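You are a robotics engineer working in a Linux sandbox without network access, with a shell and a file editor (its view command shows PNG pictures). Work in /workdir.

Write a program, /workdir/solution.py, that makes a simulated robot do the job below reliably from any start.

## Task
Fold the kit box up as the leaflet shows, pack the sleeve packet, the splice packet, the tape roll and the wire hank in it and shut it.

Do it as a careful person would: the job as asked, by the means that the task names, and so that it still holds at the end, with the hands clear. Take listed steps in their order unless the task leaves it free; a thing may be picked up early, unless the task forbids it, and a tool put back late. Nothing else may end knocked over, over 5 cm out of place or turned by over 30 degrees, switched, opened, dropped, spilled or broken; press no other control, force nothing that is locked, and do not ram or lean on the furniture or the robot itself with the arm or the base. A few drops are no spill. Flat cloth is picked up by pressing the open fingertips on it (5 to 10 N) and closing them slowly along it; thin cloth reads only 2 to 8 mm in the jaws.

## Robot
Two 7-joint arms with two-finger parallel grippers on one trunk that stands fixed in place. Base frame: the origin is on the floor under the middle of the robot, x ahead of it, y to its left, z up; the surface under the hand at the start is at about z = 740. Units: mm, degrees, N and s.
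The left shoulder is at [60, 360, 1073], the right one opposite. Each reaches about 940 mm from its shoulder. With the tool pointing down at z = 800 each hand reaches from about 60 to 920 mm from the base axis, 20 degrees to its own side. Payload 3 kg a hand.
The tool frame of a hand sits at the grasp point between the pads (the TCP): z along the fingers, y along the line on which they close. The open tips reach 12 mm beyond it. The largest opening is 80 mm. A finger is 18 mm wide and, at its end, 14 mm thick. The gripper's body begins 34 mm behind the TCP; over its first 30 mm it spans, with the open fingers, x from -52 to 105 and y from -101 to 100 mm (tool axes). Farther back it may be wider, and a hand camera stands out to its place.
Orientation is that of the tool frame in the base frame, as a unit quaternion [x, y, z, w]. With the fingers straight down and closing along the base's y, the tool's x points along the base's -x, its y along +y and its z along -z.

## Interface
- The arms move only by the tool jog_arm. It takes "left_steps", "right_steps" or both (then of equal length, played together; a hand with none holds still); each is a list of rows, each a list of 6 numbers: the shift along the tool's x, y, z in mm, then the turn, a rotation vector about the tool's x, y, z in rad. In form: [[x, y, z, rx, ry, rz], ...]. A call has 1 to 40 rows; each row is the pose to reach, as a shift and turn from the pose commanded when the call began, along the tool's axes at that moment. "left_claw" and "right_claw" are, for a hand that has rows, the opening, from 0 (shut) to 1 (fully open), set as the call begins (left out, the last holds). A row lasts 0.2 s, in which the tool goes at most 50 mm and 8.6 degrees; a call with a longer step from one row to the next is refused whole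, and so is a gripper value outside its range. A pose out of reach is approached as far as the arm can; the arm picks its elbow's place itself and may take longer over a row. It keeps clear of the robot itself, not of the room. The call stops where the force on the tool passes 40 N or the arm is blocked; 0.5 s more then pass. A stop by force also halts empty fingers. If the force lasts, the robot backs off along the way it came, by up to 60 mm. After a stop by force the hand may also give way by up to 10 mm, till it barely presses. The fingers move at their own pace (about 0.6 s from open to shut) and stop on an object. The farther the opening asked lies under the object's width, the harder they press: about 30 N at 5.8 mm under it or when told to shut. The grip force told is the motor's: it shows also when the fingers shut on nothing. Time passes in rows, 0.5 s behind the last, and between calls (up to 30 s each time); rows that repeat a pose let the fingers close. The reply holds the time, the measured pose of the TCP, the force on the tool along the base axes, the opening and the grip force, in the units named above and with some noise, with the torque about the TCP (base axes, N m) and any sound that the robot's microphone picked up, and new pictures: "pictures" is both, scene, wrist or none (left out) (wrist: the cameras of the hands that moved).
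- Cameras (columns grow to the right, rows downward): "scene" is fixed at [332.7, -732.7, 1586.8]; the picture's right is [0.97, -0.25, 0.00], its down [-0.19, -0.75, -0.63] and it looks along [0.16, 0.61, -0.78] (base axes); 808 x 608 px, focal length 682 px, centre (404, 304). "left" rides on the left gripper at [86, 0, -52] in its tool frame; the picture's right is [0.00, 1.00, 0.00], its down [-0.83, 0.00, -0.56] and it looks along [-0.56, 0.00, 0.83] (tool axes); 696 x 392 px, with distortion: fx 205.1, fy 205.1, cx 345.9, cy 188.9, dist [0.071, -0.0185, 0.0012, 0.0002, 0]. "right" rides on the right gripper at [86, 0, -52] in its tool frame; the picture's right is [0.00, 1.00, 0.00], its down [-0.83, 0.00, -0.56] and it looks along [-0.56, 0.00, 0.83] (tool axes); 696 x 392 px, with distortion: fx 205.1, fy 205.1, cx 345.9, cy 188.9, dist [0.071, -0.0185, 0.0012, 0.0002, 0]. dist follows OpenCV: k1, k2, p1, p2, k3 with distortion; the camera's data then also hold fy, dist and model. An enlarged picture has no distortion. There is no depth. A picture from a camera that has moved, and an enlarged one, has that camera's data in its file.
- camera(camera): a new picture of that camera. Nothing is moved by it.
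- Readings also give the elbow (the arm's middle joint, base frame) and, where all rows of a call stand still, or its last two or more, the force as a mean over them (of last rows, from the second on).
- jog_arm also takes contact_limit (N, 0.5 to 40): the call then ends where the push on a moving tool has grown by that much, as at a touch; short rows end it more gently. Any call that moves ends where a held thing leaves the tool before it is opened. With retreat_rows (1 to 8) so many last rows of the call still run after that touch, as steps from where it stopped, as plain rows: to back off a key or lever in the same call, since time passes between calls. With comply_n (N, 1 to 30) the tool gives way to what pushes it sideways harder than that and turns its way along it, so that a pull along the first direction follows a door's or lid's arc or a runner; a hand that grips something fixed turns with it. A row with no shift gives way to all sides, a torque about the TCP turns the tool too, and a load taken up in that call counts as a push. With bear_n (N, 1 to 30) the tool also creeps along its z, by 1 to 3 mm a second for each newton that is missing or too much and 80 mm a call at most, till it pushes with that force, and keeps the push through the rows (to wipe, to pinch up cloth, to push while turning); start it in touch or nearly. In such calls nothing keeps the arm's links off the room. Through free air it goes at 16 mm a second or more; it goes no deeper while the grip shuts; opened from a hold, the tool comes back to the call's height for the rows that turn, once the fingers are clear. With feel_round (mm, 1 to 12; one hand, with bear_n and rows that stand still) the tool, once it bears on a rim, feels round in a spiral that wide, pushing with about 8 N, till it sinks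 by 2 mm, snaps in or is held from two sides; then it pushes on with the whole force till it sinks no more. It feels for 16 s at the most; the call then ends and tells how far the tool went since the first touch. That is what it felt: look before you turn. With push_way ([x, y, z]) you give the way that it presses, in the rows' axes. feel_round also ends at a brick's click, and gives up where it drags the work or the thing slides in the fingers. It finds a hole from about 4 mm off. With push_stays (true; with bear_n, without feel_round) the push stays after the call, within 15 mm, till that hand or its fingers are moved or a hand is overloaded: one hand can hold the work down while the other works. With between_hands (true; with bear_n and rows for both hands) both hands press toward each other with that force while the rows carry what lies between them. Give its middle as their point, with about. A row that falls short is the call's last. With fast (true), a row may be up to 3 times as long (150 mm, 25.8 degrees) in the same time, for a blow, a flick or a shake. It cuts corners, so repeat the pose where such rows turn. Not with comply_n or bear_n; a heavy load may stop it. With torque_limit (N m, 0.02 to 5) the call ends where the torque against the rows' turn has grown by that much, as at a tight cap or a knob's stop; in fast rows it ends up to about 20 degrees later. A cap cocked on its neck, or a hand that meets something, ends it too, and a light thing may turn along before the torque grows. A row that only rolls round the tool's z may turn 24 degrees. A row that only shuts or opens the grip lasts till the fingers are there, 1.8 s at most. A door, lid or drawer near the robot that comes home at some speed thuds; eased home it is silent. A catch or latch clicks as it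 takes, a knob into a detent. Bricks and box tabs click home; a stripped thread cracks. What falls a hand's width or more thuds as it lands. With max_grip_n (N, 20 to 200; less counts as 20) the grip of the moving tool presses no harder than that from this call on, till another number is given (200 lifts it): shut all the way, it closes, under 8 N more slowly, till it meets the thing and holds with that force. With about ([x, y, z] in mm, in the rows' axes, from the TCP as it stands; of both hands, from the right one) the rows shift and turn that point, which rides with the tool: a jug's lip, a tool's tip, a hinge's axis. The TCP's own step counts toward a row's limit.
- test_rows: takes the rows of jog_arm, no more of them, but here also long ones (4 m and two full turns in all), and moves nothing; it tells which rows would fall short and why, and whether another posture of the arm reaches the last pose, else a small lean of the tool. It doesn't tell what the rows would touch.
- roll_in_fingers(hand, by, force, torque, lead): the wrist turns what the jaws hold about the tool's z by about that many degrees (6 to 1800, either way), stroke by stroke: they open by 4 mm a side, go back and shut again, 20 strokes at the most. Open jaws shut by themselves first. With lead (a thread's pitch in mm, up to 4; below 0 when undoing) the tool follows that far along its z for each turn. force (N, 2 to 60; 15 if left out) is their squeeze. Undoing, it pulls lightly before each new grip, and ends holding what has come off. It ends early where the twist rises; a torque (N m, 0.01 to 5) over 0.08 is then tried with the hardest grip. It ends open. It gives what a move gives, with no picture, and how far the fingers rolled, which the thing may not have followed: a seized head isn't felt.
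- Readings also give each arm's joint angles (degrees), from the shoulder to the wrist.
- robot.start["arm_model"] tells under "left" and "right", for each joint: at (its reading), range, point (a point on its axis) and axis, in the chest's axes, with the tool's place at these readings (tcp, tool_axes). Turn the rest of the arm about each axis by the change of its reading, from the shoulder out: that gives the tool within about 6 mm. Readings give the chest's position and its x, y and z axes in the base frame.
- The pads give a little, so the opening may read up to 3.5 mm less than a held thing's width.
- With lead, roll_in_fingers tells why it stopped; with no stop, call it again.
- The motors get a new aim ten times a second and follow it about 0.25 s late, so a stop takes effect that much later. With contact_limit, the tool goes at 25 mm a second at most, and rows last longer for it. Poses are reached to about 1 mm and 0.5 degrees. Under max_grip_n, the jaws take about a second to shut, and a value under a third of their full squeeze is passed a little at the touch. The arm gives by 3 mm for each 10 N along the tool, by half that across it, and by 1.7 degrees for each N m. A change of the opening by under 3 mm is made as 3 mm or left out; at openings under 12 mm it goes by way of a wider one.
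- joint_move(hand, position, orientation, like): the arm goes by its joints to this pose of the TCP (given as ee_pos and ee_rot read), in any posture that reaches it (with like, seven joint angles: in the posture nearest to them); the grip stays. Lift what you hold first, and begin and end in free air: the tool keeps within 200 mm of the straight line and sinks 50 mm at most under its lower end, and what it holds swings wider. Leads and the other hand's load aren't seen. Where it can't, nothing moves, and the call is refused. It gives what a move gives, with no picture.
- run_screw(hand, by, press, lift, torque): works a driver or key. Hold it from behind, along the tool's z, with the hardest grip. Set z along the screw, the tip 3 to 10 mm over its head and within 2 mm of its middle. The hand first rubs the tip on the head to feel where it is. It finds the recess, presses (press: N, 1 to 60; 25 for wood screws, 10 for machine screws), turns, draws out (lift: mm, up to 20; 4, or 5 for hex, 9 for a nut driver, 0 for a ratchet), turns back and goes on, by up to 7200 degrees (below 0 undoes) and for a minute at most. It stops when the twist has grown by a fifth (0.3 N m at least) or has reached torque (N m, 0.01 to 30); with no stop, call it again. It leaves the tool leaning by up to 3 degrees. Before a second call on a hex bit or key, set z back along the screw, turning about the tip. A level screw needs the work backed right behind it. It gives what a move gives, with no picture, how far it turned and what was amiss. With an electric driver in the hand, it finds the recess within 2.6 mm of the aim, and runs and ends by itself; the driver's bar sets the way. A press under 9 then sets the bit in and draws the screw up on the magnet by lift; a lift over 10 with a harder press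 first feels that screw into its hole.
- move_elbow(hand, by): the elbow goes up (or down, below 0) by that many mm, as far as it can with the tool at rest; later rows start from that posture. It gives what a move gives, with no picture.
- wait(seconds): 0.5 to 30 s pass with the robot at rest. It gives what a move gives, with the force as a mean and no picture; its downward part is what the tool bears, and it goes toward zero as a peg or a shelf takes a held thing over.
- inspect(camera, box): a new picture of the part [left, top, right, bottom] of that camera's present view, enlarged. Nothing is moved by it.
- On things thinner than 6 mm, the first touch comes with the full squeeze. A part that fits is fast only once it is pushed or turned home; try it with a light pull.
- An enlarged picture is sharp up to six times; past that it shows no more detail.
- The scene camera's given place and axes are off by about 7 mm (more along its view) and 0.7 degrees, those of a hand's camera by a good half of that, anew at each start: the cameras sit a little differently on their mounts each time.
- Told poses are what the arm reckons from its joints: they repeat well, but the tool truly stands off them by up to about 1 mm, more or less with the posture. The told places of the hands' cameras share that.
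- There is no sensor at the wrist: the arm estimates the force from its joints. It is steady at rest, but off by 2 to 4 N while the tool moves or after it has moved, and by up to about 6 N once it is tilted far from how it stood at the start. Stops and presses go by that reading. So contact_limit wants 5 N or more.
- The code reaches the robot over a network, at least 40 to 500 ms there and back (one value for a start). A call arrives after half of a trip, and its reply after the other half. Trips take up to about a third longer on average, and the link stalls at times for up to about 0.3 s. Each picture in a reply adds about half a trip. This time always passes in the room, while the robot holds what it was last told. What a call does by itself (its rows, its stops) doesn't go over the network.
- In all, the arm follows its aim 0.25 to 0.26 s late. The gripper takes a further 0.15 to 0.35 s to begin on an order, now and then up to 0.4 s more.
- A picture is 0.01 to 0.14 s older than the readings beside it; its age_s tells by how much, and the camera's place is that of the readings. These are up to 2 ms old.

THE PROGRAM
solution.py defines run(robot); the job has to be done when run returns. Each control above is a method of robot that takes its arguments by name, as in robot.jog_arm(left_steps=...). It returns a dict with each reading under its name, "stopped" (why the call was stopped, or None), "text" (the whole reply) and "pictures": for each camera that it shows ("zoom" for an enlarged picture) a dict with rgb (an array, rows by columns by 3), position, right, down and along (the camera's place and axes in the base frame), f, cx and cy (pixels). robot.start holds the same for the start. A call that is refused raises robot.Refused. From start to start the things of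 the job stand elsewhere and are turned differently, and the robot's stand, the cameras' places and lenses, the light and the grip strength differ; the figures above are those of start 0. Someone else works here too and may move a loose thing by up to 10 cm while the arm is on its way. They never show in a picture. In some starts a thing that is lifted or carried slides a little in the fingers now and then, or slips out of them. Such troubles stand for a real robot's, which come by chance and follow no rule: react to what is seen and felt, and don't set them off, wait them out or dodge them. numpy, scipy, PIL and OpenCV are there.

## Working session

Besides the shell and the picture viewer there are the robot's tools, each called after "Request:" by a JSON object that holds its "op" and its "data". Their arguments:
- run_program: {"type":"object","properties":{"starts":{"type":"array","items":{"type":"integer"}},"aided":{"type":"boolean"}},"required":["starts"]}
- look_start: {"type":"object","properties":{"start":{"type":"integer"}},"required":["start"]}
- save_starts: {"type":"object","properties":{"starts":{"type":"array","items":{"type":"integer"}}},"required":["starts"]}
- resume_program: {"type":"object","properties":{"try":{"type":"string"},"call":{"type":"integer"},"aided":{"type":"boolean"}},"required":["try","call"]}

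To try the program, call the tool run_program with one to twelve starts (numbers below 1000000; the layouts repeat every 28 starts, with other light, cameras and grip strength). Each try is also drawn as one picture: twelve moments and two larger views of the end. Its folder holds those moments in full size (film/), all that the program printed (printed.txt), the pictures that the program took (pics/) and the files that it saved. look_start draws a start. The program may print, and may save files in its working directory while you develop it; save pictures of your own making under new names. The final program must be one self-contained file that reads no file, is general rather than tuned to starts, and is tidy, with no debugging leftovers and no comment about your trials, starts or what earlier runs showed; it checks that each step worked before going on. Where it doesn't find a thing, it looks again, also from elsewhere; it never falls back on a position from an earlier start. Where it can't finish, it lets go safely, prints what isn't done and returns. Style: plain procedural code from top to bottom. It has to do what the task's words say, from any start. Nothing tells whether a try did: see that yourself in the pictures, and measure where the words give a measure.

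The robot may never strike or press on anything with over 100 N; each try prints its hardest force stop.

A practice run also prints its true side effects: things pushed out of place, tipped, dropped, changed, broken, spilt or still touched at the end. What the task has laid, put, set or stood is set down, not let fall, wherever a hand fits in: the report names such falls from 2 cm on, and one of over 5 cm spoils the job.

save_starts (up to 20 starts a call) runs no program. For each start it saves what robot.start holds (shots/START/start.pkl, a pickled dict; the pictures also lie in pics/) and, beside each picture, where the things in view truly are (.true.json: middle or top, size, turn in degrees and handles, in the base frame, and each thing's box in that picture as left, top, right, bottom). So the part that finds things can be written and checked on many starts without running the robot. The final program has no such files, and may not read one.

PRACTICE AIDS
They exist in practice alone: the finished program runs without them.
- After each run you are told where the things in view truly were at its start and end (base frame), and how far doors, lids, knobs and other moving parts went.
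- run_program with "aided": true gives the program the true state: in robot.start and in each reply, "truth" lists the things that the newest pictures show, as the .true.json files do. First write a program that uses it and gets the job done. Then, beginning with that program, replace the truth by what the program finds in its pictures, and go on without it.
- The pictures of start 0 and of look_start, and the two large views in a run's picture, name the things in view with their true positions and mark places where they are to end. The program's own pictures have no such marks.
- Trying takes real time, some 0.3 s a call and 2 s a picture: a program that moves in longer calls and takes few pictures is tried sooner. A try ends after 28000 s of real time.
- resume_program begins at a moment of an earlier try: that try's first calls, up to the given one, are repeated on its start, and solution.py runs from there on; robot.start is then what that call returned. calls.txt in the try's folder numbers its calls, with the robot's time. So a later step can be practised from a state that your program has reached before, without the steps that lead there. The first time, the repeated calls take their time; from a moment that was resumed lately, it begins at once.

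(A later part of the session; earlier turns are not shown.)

```bash
cd /workdir && wc -l src/*.py && cat src/00_base.py
```

```text
  207 src/00_base.py
  393 src/10_see.py
  479 src/20_look.py
  283 src/30_tray.py
  179 src/40_lid.py
   39 src/50_pack.py
   96 src/60_shut.py
   19 src/90_run.py
 1695 total
"""Fold the kit box as the leaflet shows, pack the four things in it and shut it.

Most poses are given in the box frame: the origin lies on the table under the middle of the box's
floor, X points away from the robot, Y toward the lid and Z up. Where the lid lies to the robot's
right, that frame is a mirror image and the two hands swap their parts. Units: mm, degrees, N, s.
"""
import contextlib
import itertools
import re

import cv2
import numpy as np
from scipy.optimize import least_squares
from scipy.spatial.transform import Rotation

TABLE = 740.0
TABLE_LENGTH = 1250
SIDES = ('left', 'right')
OUTWARD = {'left': 1, 'right': -1}
FRONT, BACK = 'front', 'back'            # the hand at the front wall and the hand at the lid
END = {FRONT: -1, BACK: 1}
NEAR, FAR = -1, 1
DOWN = np.diag([-1.0, 1.0, -1.0])        # fingers down, closing along y
AXES = dict(zip('xyz', np.eye(3)))
TIP = (0, 0, 12)
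FINGER = 14.5

state = {}


# ---------------------------------------------------------------- frames and poses

def rot(axis, degrees):
    return cv2.Rodrigues(AXES[axis] * np.radians(float(degrees)))[0]


def cos_sin(degrees):
    return np.cos(np.radians(degrees)), np.sin(np.radians(degrees))


def wrap(degrees, period=360):
    return (degrees + period / 2) % period - period / 2


def yaw_of(turn):
    return np.degrees(np.arctan2(-turn[0, 1], turn[1, 1]))


def side_of(hand):
    if hand in SIDES:
        return hand
    return 'left' if END[hand] * state['mirror'] > 0 else 'right'


def box_frame():
    x, y, yaw = state['model']['place']
    return np.array([x, y, TABLE]), rot('z', yaw) * [1, state['mirror'], 1]


def at(point, turn, offset=TIP):
    """The TCP's pose that puts a point of the tool on a point of the box frame."""
    origin, axes = box_frame()
    return origin + axes @ (np.array(point, float) - turn @ offset), axes @ turn * [1, state['mirror'], 1]


def across(hand, lean=0):
    """Fingers closing along X, the camera toward the hand's own end, leaning that way."""
    return rot('x', -END[hand] * lean) @ rot('z', -END[hand] * 90) @ DOWN


def along(lean=0):
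    """Fingers closing along Y, the hand leaning toward the lid's end."""
    return rot('x', -lean) @ DOWN


def raised(pose, by):
    return pose[0] + [0, 0, by], pose[1]


# ---------------------------------------------------------------- moving and feeling

def reading(hand, name):
    return np.array(state['reply'][f'{side_of(hand)}_{name}'], float)


def aim(hand):
    return state['aim'][side_of(hand)]


def sync(*hands):
    """Go on from where the hands are measured to be, which takes out the arms' standing error."""
    for hand in hands:
        state['aim'][side_of(hand)] = reading(hand, 'ee_pos'), Rotation.from_quat(reading(hand, 'ee_rot')).as_matrix()


def force(hand):
    return box_frame()[1].T @ reading(hand, 'wrist_force')


def where(hand, offset=TIP):
    """Where a point of the tool is measured to be, in the box frame."""
    origin, axes = box_frame()
    turn = Rotation.from_quat(reading(hand, 'ee_rot')).as_matrix() * [1, state['mirror'], 1]
    return axes.T @ (reading(hand, 'ee_pos') + turn @ offset - origin)


def row(start, pose):
    return np.r_[start[1].T @ (pose[0] - start[0]), Rotation.from_matrix(start[1].T @ pose[1]).as_rotvec()]


def in_rows(paths, mm, deg):
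    """Cut the hands' paths into equally many short steps."""
    poses = {side: [aim(side)] for side in paths}
    for i in range(max(map(len, paths.values()))):
        legs = {side: row(poses[side][-1], path[min(i, len(path) - 1)]) for side, path in paths.items()}
        need = max(max(np.linalg.norm(leg[:3]) / mm, np.degrees(np.linalg.norm(leg[3:])) / deg) for leg in legs.values())
        count = max(1, int(np.ceil(need - 1e-6)))
        for side, leg in legs.items():
            place, turn = poses[side][-1]
            for share in np.arange(1, count + 1) / count:
                poses[side].append((place + turn @ leg[:3] * share, turn @ Rotation.from_rotvec(leg[3:] * share).as_matrix()))
    return {side: path[1:] for side, path in poses.items()}


def move(paths, mm=40, deg=8, jaws=None, **options):
    """Take the hands through their poses. Tells whether a touch that was asked for ended the move."""
    todo = in_rows({side_of(hand): path for hand, path in paths.items()}, mm, deg)
    options.update({side_of(hand) + '_claw': float(width) / 80 for hand, width in (jaws or {}).items()})
    harmless = ['left the tool'] + [side + ' hand' for side in SIDES if side not in todo]
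    stops = 0
    while any(todo.values()):
        steps = {side + '_steps': [row(aim(side), pose).tolist() for pose in path[:40]] for side, path in todo.items()}
        reply = state['reply'] = state['robot'].jog_arm(**steps, **options)
        state['clicks'] += ' '.join(re.findall(r'heard:.*', reply['text'])).count('click')
        stopped = reply['stopped']
        if stopped:
            done = int((re.findall(r'row (\d+)', stopped) or [40])[0])
            rest = {side: todo[side][min(done, len(todo[side])) - 1:] if side in todo else [aim(side)] for side in SIDES}
            sync(*SIDES)
            stops += 1
            if stops < 4 and any(words in stopped for words in harmless):
                # A stop slackens both arms, so one that holds the box down leans on it again.
                todo = in_rows(rest, mm, deg)
                continue
            if 'contact_limit' in options:
                return True
            raise RuntimeError('a move was stopped: ' + stopped)
        for side, path in todo.items():
            state['aim'][side] = last = path[:40][-1]
            if any(key.startswith(side) and 'out of reach' in key for key in reply):
                sync(side)
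                if np.linalg.norm(aim(side)[0] - last[0]) > 20:
                    raise RuntimeError(f'the {side} arm does not reach its pose')
        todo = {side: path[40:] for side, path in todo.items()}
        if any(todo.values()):
            todo = in_rows(todo, mm, deg)
    return False


def still(hand, rows=2):
    return [aim(hand)] * rows


def lift(*hands, by=80, mm=40):
    move({hand: [raised(aim(hand), by)] for hand in hands}, mm=mm)


def wait(seconds):
    state['reply'] = state['robot'].wait(seconds=seconds)


def press(hand, x, y, turn, newtons, top=3):
    """Set the fingertips on the card and lean on it."""
    z = top + 9 * abs(turn[2, 0])
    sync(hand)
    move({hand: [at((x, y, z + 3.5), turn)] * 2}, mm=15)
    sync(hand)
    zero = force(hand)[2]
    z -= 0.2 * newtons
    for _ in range(5):
        move({hand: [at((x, y, z), turn)]}, mm=1)
        missing = newtons - (force(hand)[2] - zero)
        if missing < 2.5:
            return
        z -= min(4, 0.35 * missing)
    raise RuntimeError('the fingers found nothing to hold down')


def hold_down(hand, x, y, newtons, lean=14, jaws=80, top=3):
    move({hand: [at((x, y, top + 67), across(hand, lean))]}, jaws={hand: jaws})
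    press(hand, x, y, across(hand, lean), newtons, top)


def ease_off(hand):
    lift(hand, by=15, mm=5)
    lift(hand)


def pinch(hand, least, most, newtons=200):
    """Shut the jaws and make sure that they hold something of the right thickness."""
    move({hand: still(hand, 1)}, jaws={hand: 0}, max_grip_n=newtons)
    check_hold(hand, least, most)


def check_hold(hand, least, most):
    if not least < reading(hand, 'gripper_width') < most:
        raise RuntimeError(f'the {side_of(hand)} jaws do not hold what they should')
```

```bash
cd /workdir && cat src/20_look.py
```

```text
# ---------------------------------------------------------------- looking

def posed(x, y, height, yaw=0):
    """A pose of the base frame with the fingertips that high over the table."""
    return np.array([x, y, TABLE + height + 12]), rot('z', yaw) @ DOWN


def overview(turn):
    """Pictures of the whole table, from other places at each turn."""
    views = []
    for x, y, height, yaw in ((375 + 50 * turn, 270 - 30 * turn, 350, 0), (560 - 40 * turn, 460, 320, 80)):
        move({'left': [posed(x, y, height, -yaw)] * 2, 'right': [posed(x, -y, height, yaw)] * 2}, jaws={'left': 80, 'right': 80})
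        views += [snapshot(side) for side in SIDES]
    return views


def survey():
    """Find the blank, the table's edge, the leaflet, the bin and the things."""
    for turn in range(3):
        views = overview(turn)
        for view in views[:2]:
            balance(view)
        views = [view_of(view['side'], view['picture']) for view in views]
        if find_blank(views) and find_edge(views) and find_leaflet(views):
            views = [view_of(view['side'], view['picture']) for view in views]
            for name in THINGS:
                find_thing(views, name)
            find_bin(views)
            if len(state['things']) == len(THINGS) or turn == 2:
                return
    raise RuntimeError('the blank, the table or the leaflet was not found')


LOW = {FRONT: (-130, 150), BACK: (190, 150)}
HIGH = {FRONT: (-170, 300), BACK: (300, 300)}


def look(*scans, spots=LOW, either=({},)):
    """Measure where the box lies and how far the folds named in the scans stand, and in the best of the rival scans.

    A hand that has no spot to look from is holding the box in its place."""
    def cover():
        return np.subtract(*overlap(views))

    def settle(start, rival):
        expect(start)
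        for reaches in ((30, 16, 8), (8, 4, 3)):
            for choices in (rival, *scans):
                scan(choices, cover)
            agree = fit_box(views, free, reaches)
        card, table = overlap(views)
        return dict(score=card - 3 * table + 6 * agree, agree=agree / len(views), stray=table / (card + 1), parts=parts())

    def parts():
        return {name: model[name] for name in free}

    def best_of(fits):
        return max(fits, key=lambda fit: fit['score'])

    model, loose = state['model'], len(spots) > 1
    free = {'place': (20, 20, 5) if loose else (2, 1, 0.5), **{name: 2.8 for choices in (*either, *scans) for name in choices}}
    before = parts()
    for again in range(3):
        move({hand: [at((0, y, height + 30 * again), across(hand))] * 2 for hand, (y, height) in spots.items()}, jaws=dict.fromkeys(spots, 80))
        sync(*spots)
        views = [snapshot(hand) for hand in spots]
        best = best_of(settle(before, rival) for rival in either)
        for start in (before, best['parts']):
            if loose and (best['agree'] < 105 or best['stray'] > 0.01):
                # The box may have been moved.
                expect(start)
                for step in (30, 10):
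                    scan({'place': [model['place'] + np.multiply(shift, (step, step, step / 3))
                                    for shift in itertools.product(range(-3, 4), range(-3, 4), range(-2, 3))]}, cover)
                moved = parts()
                best = best_of([best] + [settle(moved, rival) for rival in either])
        good = best['agree'] > 25 and best['stray'] < 0.04 + 0.01 * again
        expect(best['parts'] if good else before)
        if good:
            return views
    raise RuntimeError('the box does not look as it should')


def spread_elbow(side):
    """Bring an arm into a plain posture with its elbow a little outward, clear of the other arm."""
    (x, y, _), turn = aim(side)
    inward = np.degrees(np.arctan2(360 - OUTWARD[side] * y, x - 60))
    if abs(reading(side, 'joint angles')[2] - 30) > 8:
        with contextlib.suppress(state['robot'].Refused):
            state['reply'] = state['robot'].joint_move(
                hand=side, position=reading(side, 'ee_pos').tolist(), orientation=reading(side, 'ee_rot').tolist(),
                like=[float(inward - 35), 0, 35, 135, 0, 50, float(inward + OUTWARD[side] * yaw_of(turn))])
            sync(side)


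def spread_elbows():
    move({hand: [at((0, y, height), across(hand))] for hand, (y, height) in HIGH.items()})
    for side in SIDES:
        spread_elbow(side)


def calibrate():
    """Learn how the hands' cameras sit on their mounts, from the flat blank seen with the hands turned."""
    views = []
    for x, apart, height, yaw in ((-50, 150, 110, -40), (-20, 140, 210, 0), (0, 130, 130, 85)):
        move({hand: [at((x, 70 + e * apart, height), rot('z', -e * yaw) @ DOWN)] * 3 for hand, e in END.items()}, jaws={FRONT: 80, BACK: 80})
        views += [snapshot(hand) for hand in END]
    mount = (5, 5, 6, 0.5, 0.5, 0.5, 0.2)
    fit_box(views, {'place': (20, 20, 5), 'left': mount, 'right': mount}, (16, 8, 4, 3))
    if min(len(match_outline(view, 1)) for view in views) < 40:
        raise RuntimeError('the pictures of the blank do not agree')


# ---------------------------------------------------------------- picking and placing

def hand_points(opening):
    """Corners of the fingers, the gripper's body, its camera and the wrist, in the tool frame."""
    blocks = [((-9, 9), (opening / 2, opening / 2 + FINGER), (0, 12)), ((-9, 9), (-opening / 2, -opening / 2 - FINGER), (0, 12)),
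              ((-25, 25), (-101, -50, 0, 50, 101), (-34, -105)), ((70, 108), (-15, 15), (-37, -75)),
              ((-52,), (-15, 15), (-42, -80)), ((-40, 40), (-88, 45), (-110, -145)), ((-65, 65), (-65, 65), (-170, -290))]
    return np.array([(x, y, z) for xs, ys, zs in blocks for x in xs for y in ys for z in zs], float)


def is_free(points, name):
    """Whether these points keep off the leaflet, the bin, the box and the other things."""
    x, y, z = local(points, state['leaflet']).T
    hits = (abs(y) < 225) & (z < 280) & (x > 0.7 * z - 15)
    hits |= (sample(state['bin'], ((points[:, :2] - PLAN[0, 0]) / CELL).clip(0, np.array(PLAN.shape[:2]) - 1)[None, :, ::-1])[0] < 15) & (z < 150)
    if fold('front wall') > 45:
        x, y, z = local(points, state['model']['place']).T
        y = y * state['mirror']
        between_walls = (abs(x) < 83) & ((y > -85) & (y < 89) | (y > 103) & (y < 325))
        hits |= (abs(x) < 100) & (y > -105) & (y < 365) & (z < 57) & ~between_walls
    for other, place in state['things'].items():
        x, y, z = local(points, place).T
        hits |= (other != name) & (abs(x) < THINGS[other]['length'] / 2 + 5) & (abs(y) < THINGS[other]['width'] / 2 + 5) & (z < 26)
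    return not hits.any()


def can_reach(side, pose):
    out = pose[0] - 210 * pose[1][:, 2] - [60, 360 * OUTWARD[side], 1073]
    flat = out - pose[1][:, 2] * (out @ pose[1][:, 2])
    twist = OUTWARD[side] * (yaw_of(pose[1]) - np.degrees(np.arctan2(out[1], out[0])))
    return 215 < np.linalg.norm(out - 88 * flat / np.linalg.norm(flat)) < 703 and -185 < twist < 105


def backed_off(pose, by):
    return pose[0] - by * pose[1][:, 2], pose[1]


def grasp_at(name, place, half, skew, nod, roll, shift, narrower):
    """The pose and the opening for one way to take a thing."""
    thing = THINGS[name]
    opening = min(80, (thing['width'] + 18 * abs(cos_sin(skew)[1])) / cos_sin(skew)[0] + 34 - narrower)
    height = max(9, 2 + (opening / 2 + FINGER) * abs(cos_sin(roll)[1]) + 9 * abs(cos_sin(nod)[1]))
    turn = rot('z', place[2] + half + skew) @ rot('y', nod) @ rot('x', roll) @ DOWN
    point = rot('z', place[2]) @ [shift, 0, 0] + [place[0], place[1], TABLE + ground(place) + height]
    return (point - turn @ TIP, turn), opening


def has_room(side, pose, opening, name):
    """Whether the arm reaches a pose beside a thing, and the hand touches nothing else on its way there."""
    if not can_reach(side, pose):
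        return False
    points = np.vstack([hand_points(opening) @ pose[1].T + backed_off(pose, by)[0] for by in (0, 75)])
    return points[:, 2].min() > TABLE + 1 and is_free(points, name)


def awkwardness(way):
    return np.abs(way[1:]) @ [1, 0.8, 2, 0.5, 0.3]


def choose_grasp(name, side, place, most=70):
    """The plainest way to take a thing for which there is room."""
    thing = THINGS[name]
    is_round = thing['length'] == thing['width']
    ways = [(half, skew, nod, roll, shift, narrower)
            for half in (np.arange(0, 360, 20) - place[2] if is_round else (0, 180))
            for skew in ((0,) if is_round else (0, -12, 12, -25, 25, -38, 38))
            for nod in (0, -10, 10, -20, 20, -30, 30) for roll in (0, -10, 10)
            for shift in ((0, -25, 25) if thing['colour'] == 'yellow' else (0,)) for narrower in (0, 14)]
    for way in sorted(ways, key=lambda way: awkwardness(way) + abs(wrap(place[2] + way[0])) / 30):
        if awkwardness(way) <= most and has_room(side, *grasp_at(name, place, *way), name):
            return way
    return None


def footprint(name, place, margin=0):
    """Points all over the patch of table that a thing covers at a place, and that far around it."""
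    long, wide = (THINGS[name][size] / 2 + margin for size in ('length', 'width'))
    points = [(x, y, 10) for x in np.linspace(-long, long, 7) for y in np.linspace(-wide, wide, 5)]
    return points @ rot('z', place[2]).T + [place[0], place[1], TABLE]


def may_lie(name, place, margin):
    x, y, _ = footprint(name, place, 25).T
    return x.min() > state['edge'] and state['ends'][0] < y.min() and y.max() < state['ends'][1] and is_free(footprint(name, place, margin), name)


def travel(side, pose, height, **options):
    """Go to a pose at this height, passing in front of the leaflet."""
    lane = state['leaflet'][0] - 210 * abs(cos_sin(state['leaflet'][2])[1]) - 90
    stops = [(np.array([min(p[0], lane), p[1], TABLE + height + 12]), turn) for p, turn in (aim(side), pose)]
    beside = pose[0][1] - state['leaflet'][1], aim(side)[0][1] - state['leaflet'][1]
    if min(beside) > 340 or max(beside) < -340:
        stops = [(np.array([p[0], p[1], TABLE + height + 12]), turn) for p, turn in (aim(side), pose)]
    halfway = (stops[0][0] + stops[1][0]) / 2, rot('z', np.mean([yaw_of(turn) for _, turn in stops])) @ DOWN
    move({side: [stops[0], halfway, stops[1], pose, pose]}, **options)


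def stand_by(side):
    travel(side, posed(420, 400 * OUTWARD[side], 250), 250, jaws={side: 80})
    spread_elbow(side)


def choose_drag(name, side, place):
    """Where the shut fingers start and end to slide a thing that there is no room to take to where there is."""
    drags = []
    for bearing in range(0, 360, 30):
        spot = place + 70 * rot('z', bearing)[:, 0]
        way = may_lie(name, spot, 10) and may_lie(name, (place + spot) / 2, 0) and choose_grasp(name, side, spot)
        for yaw, nod, roll in itertools.product(range(-90, 91, 15), (0, -12, -25), (0, -15, 15)) if way else ():
            turn = rot('y', nod) @ rot('x', roll) @ rot('z', yaw) @ DOWN
            poses = [([x, y, TABLE + 18] - turn @ TIP, turn) for x, y, _ in (place, spot)]
            if all(has_room(side, pose, 0, name) for pose in poses):
                drags.append((2 * awkwardness(way) - nod + abs(roll) + abs(yaw) / 10, poses))
    if not drags:
        raise RuntimeError(f'there is no room to take the {name}')
    return min(drags, key=lambda drag: drag[0])[1]


def drag_clear(name, side, start, end):
    move({side: [backed_off(start, 20)] * 3}, mm=10, jaws={side: 0})
    move({side: [start]}, mm=2, contact_limit=6)
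    height = aim(side)[0][2] - start[0][2]
    if height < 14:
        move({side: [raised(start, height - 2)] * 2 + [raised(end, height - 2)]}, mm=18)
        state['things'][name] += 0.9 * (end[0] - start[0])
    move({side: [backed_off(aim(side), 75)]}, mm=15)


def take(name, side, pose, opening):
    move({side: [backed_off(pose, 28)]}, mm=15, jaws={side: opening})
    if not move({side: [pose]}, mm=5, contact_limit=10):
        move({side: still(side, 1)}, jaws={side: 0}, max_grip_n=20)
        if holds(side, name):
            state['load'] = side
            lift(side, by=30, mm=10)
            return True
    move({side: still(side) + [backed_off(pose, 75)]}, mm=20, jaws={side: opening})
    return False


def look_closely(name, side, over):
    """A highlight may hide a thing from one spot, so others close by are tried as well."""
    others = [(over[0] + (x, y, 25), over[1]) for x, y in ((-60, 60), (-60, -60), (60, 60), (60, -60), (0, 70), (0, -70))]
    for pose in [over] + [pose for pose in others if has_room(side, pose, 80, name)][:3]:
        move({side: [pose] * 2}, jaws={side: 80})
        if find_thing([snapshot(side)], name):
            move({side: [over] * 2})
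            sync(side)
            return True
    return False


def pick(name):
    """Take a thing up after a close look. Gives the hand, and whether it holds the thing squarely."""
    misses = 0
    for _ in range(12):
        if name not in state['things']:
            if misses > 2:
                break
            find_thing(overview(misses), name)
            misses += 1
            continue
        place = state['things'][name]
        side = 'left' if place[1] > state['model']['place'][1] else 'right'
        way = choose_grasp(name, side, place)
        plan = grasp_at(name, place, *way) if way else choose_drag(name, side, place)
        over = backed_off(plan[0], 75)
        if np.linalg.norm(row(aim(side), over) * [1, 1, 1, 80, 80, 80]) > 60:
            travel(side, over, 130, jaws={side: 80})
        if not look_closely(name, side, over):
            del state['things'][name]
            continue
        seen = state['things'][name]
        seen[2] = place[2] + wrap(seen[2] - place[2], 180) * (THINGS[name]['length'] != THINGS[name]['width'])
        if np.abs(seen - place).max() > (16 if way and has_room(side, *grasp_at(name, seen, *way), name) else 6):
            continue
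        if not way:
            drag_clear(name, side, *plan)
        elif take(name, side, *grasp_at(name, seen, *way)):
            return side, not any(way[2:4])
    raise RuntimeError(f'the {name} was not found or not gripped')


def holds(side, name):
    return -9 < reading(side, 'gripper_width') - THINGS[name]['width'] < 5


def set_down(side, name, pose):
    """Lower a held thing until it stands."""
    if not holds(side, name):
        state['load'] = None
        raise RuntimeError(f'the {name} has slipped out of the jaws')
    move({side: [raised(pose, -1)]}, mm=5, contact_limit=7)
    if aim(side)[0][2] > pose[0][2] + 24:
        raise RuntimeError(f'the {name} met something on its way down')


def release(side):
    move({side: still(side, 3) + [raised(aim(side), 70)]}, mm=14, jaws={side: min(80, reading(side, 'gripper_width') + 8)})
    state['load'] = None


def in_the_way(points, target):
    """Whether any of the points lies where the blank passes or the fingers work."""
    start = state['model']['place']
    for share in np.linspace(0, 1, 9):
        x, y, _ = (local(points, start + share * (target - start)) * [1, state['mirror'], 1]).T
        if ((abs(x) < 145) & (y > -160) & (y < 330) | (abs(x) < 90) & (y > -248) & (y < 413)).any():
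            return True
    return bool(((abs(x) < 185) & (abs(y) < 110) | (abs(x) < 155) & (y > -235) & (y < 400) | (abs(x) < 40) & (y > -325) & (y < 500)).any())


def put_aside(side, name, target):
    """Set the held thing down at the nearest free spot that is easy to reach."""
    spots = [np.array([x, OUTWARD[side] * y, 0.0]) for x in range(340, 830, 15) for y in range(200, 640, 15)]
    for spot in sorted(spots, key=lambda spot: np.linalg.norm(spot[:2] - aim(side)[0][:2])):
        clear = may_lie(name, spot, 30) and not in_the_way(footprint(name, spot, 14), target)
        if clear and all(choose_grasp(name, side, spot + [off, off * OUTWARD[side], 0], 0) for off in (-7, 7)):
            pose = posed(spot[0], spot[1], 9)
            travel(side, raised(pose, 30), 85 if fold('front wall') > 45 else 45, mm=30)
            set_down(side, name, pose)
            release(side)
            state['things'][name] = spot
            return
    raise RuntimeError(f'there is no free spot for the {name}')


# ---------------------------------------------------------------- trying again and letting go

def free_hand(side):
    """Set down what the hand carries, open it, draw it back and unwind its wrist."""
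    if state['load'] == side and reading(side, 'gripper_width') > 8:
        state['load'] = None
        move({side: [raised(aim(side), TABLE + 20 - aim(side)[0][2])]}, mm=5, contact_limit=7)
    place, turn = backed_off(aim(side), np.clip(TABLE + 150 - aim(side)[0][2], 30, 110))
    roll, outward = reading(side, 'joint angles')[6], OUTWARD[side]
    unwound = place + [0, 30 * outward, 0], turn @ rot('z', (roll - np.clip(roll, -150, 60)) * outward)
    move({side: still(side, 4) + [(place, turn), unwound]}, mm=15, jaws={side: min(80, reading(side, 'gripper_width') + 20)})


def let_go():
    """Free the working hand and then the one that holds the box; one that is hemmed in has another turn."""
    wait(0.5)
    waiting = sorted(SIDES, key=lambda side: reading(side, 'wrist_force')[2])
    for side in waiting * 3:
        if side in waiting:
            with contextlib.suppress(RuntimeError, state['robot'].Refused):
                free_hand(side)
                waiting.remove(side)
    state['load'] = None
    sync(*SIDES)


def attempt(action, *arguments):
    """Do an action; if it goes wrong, free the hands so that the next look can tell what is left to do."""
    try:
        action(*arguments)
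        return True
    except (RuntimeError, state['robot'].Refused):
        let_go()
        return False


def fold_until(name, least, action):
    """Repeat an action on a panel until a look shows that it stays folded at least this far."""
    for again in range(5):
        if fold(name) >= least - again:
            return
        if again < 4:
            if name[0] != 'wing':
                keep_in_place()
            done = attempt(action, *name[1:], again)
            views = look({name: range(120, -1, -5)})
            if name[0] == 'ear' and fold(name) > 22:
                # From here on an ear stands before other card, and only its shading tells how far it has turned.
                scan({name: range(least if done and again else 25, 106)}, lambda: contrast(views, name))
    raise RuntimeError(f'one {name[0]} does not stay folded')


# ---------------------------------------------------------------- laying the blank out

def work_place():
    """Where the blank lies square, on the table and with room for the hands before the leaflet."""
    y = -80 * state['mirror']
    lx, ly, turn = state['leaflet']
    foot = min(lx - np.tan(np.radians(turn)) * np.clip(y + dy * state['mirror'] - ly, -210, 210) for dy in (-90, 110))
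    nearest, farthest = state['edge'] + 140, foot - 195
    return np.array([min(max(530, nearest + 15), max(farthest - 15, (nearest + farthest) / 2)), y, 0.0])


def shift_thing(name, target):
    side, _ = pick(name)
    put_aside(side, name, target)
    stand_by(side)


def carry_blank(target):
    """Clamp the blank lightly by its two ends between the hands and slide it to the target."""
    def ends(*steps):
        return {hand: [at((0, y + END[hand] * gap, z), across(hand)) for gap, z in steps] for hand, y in ((FRONT, -220.5), (BACK, 386))}

    move(ends((-40, 200), (14, 50)), jaws={FRONT: 80, BACK: 80})
    move(ends((14, 7), (14, 7)), mm=20)
    sync(FRONT, BACK)
    move(ends((11, 0.8)), mm=1.5)
    zero = force(BACK)[1] - force(FRONT)[1]
    for gap in (-1.5, -3, -4.5):
        move(ends((gap, 0.8)), mm=3)
        if force(BACK)[1] - force(FRONT)[1] - zero > 7:
            break
    move(ends((gap, 4)), mm=2)
    start, paths = state['model']['place'], {FRONT: [], BACK: []}
    for share in np.linspace(0.1, 1, 10):
        expect({'place': start + share * (target - start)})
        for hand, poses in ends((gap, 4)).items():
            paths[hand] += poses
    move(paths, mm=10, deg=3)
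    move(ends((12, 4), (14, 50)), mm=8)


def lies_off(tolerance):
    return (abs(state['model']['place'] - work_place()) > tolerance).any()


def make_room():
    """Shift one thing that is in the way, or else bring the blank to its place. Tells whether either was needed."""
    target = work_place()
    for name, place in state['things'].items():
        if in_the_way(footprint(name, place), target):
            attempt(shift_thing, name, target)
            return True
    if lies_off((8, 20, 2.5)):
        attempt(carry_blank, target)
        return True
    return False


def look_around():
    x, y, _ = work_place()
    move({side: [posed(x - 60, y + 80 * state['mirror'] + 230 * OUTWARD[side], 300)] * 2 for side in SIDES}, jaws=dict.fromkeys(SIDES, 80))
    views = [snapshot(side) for side in SIDES]
    for name in THINGS:
        find_thing(views, name)
    return views


def keep_in_place():
    """Bring the half folded blank back if it has been moved."""
    for _ in range(5):
        if lies_off((20, 45, 7)):
            look_around()
            make_room()
            spread_elbows()
            look()


def lay_out():
    survey()
    for _ in range(12):
        if not make_room() and attempt(calibrate):
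            return
        if not find_blank(look_around()):
            survey()
    raise RuntimeError('the blank could not be laid square and clear')
```

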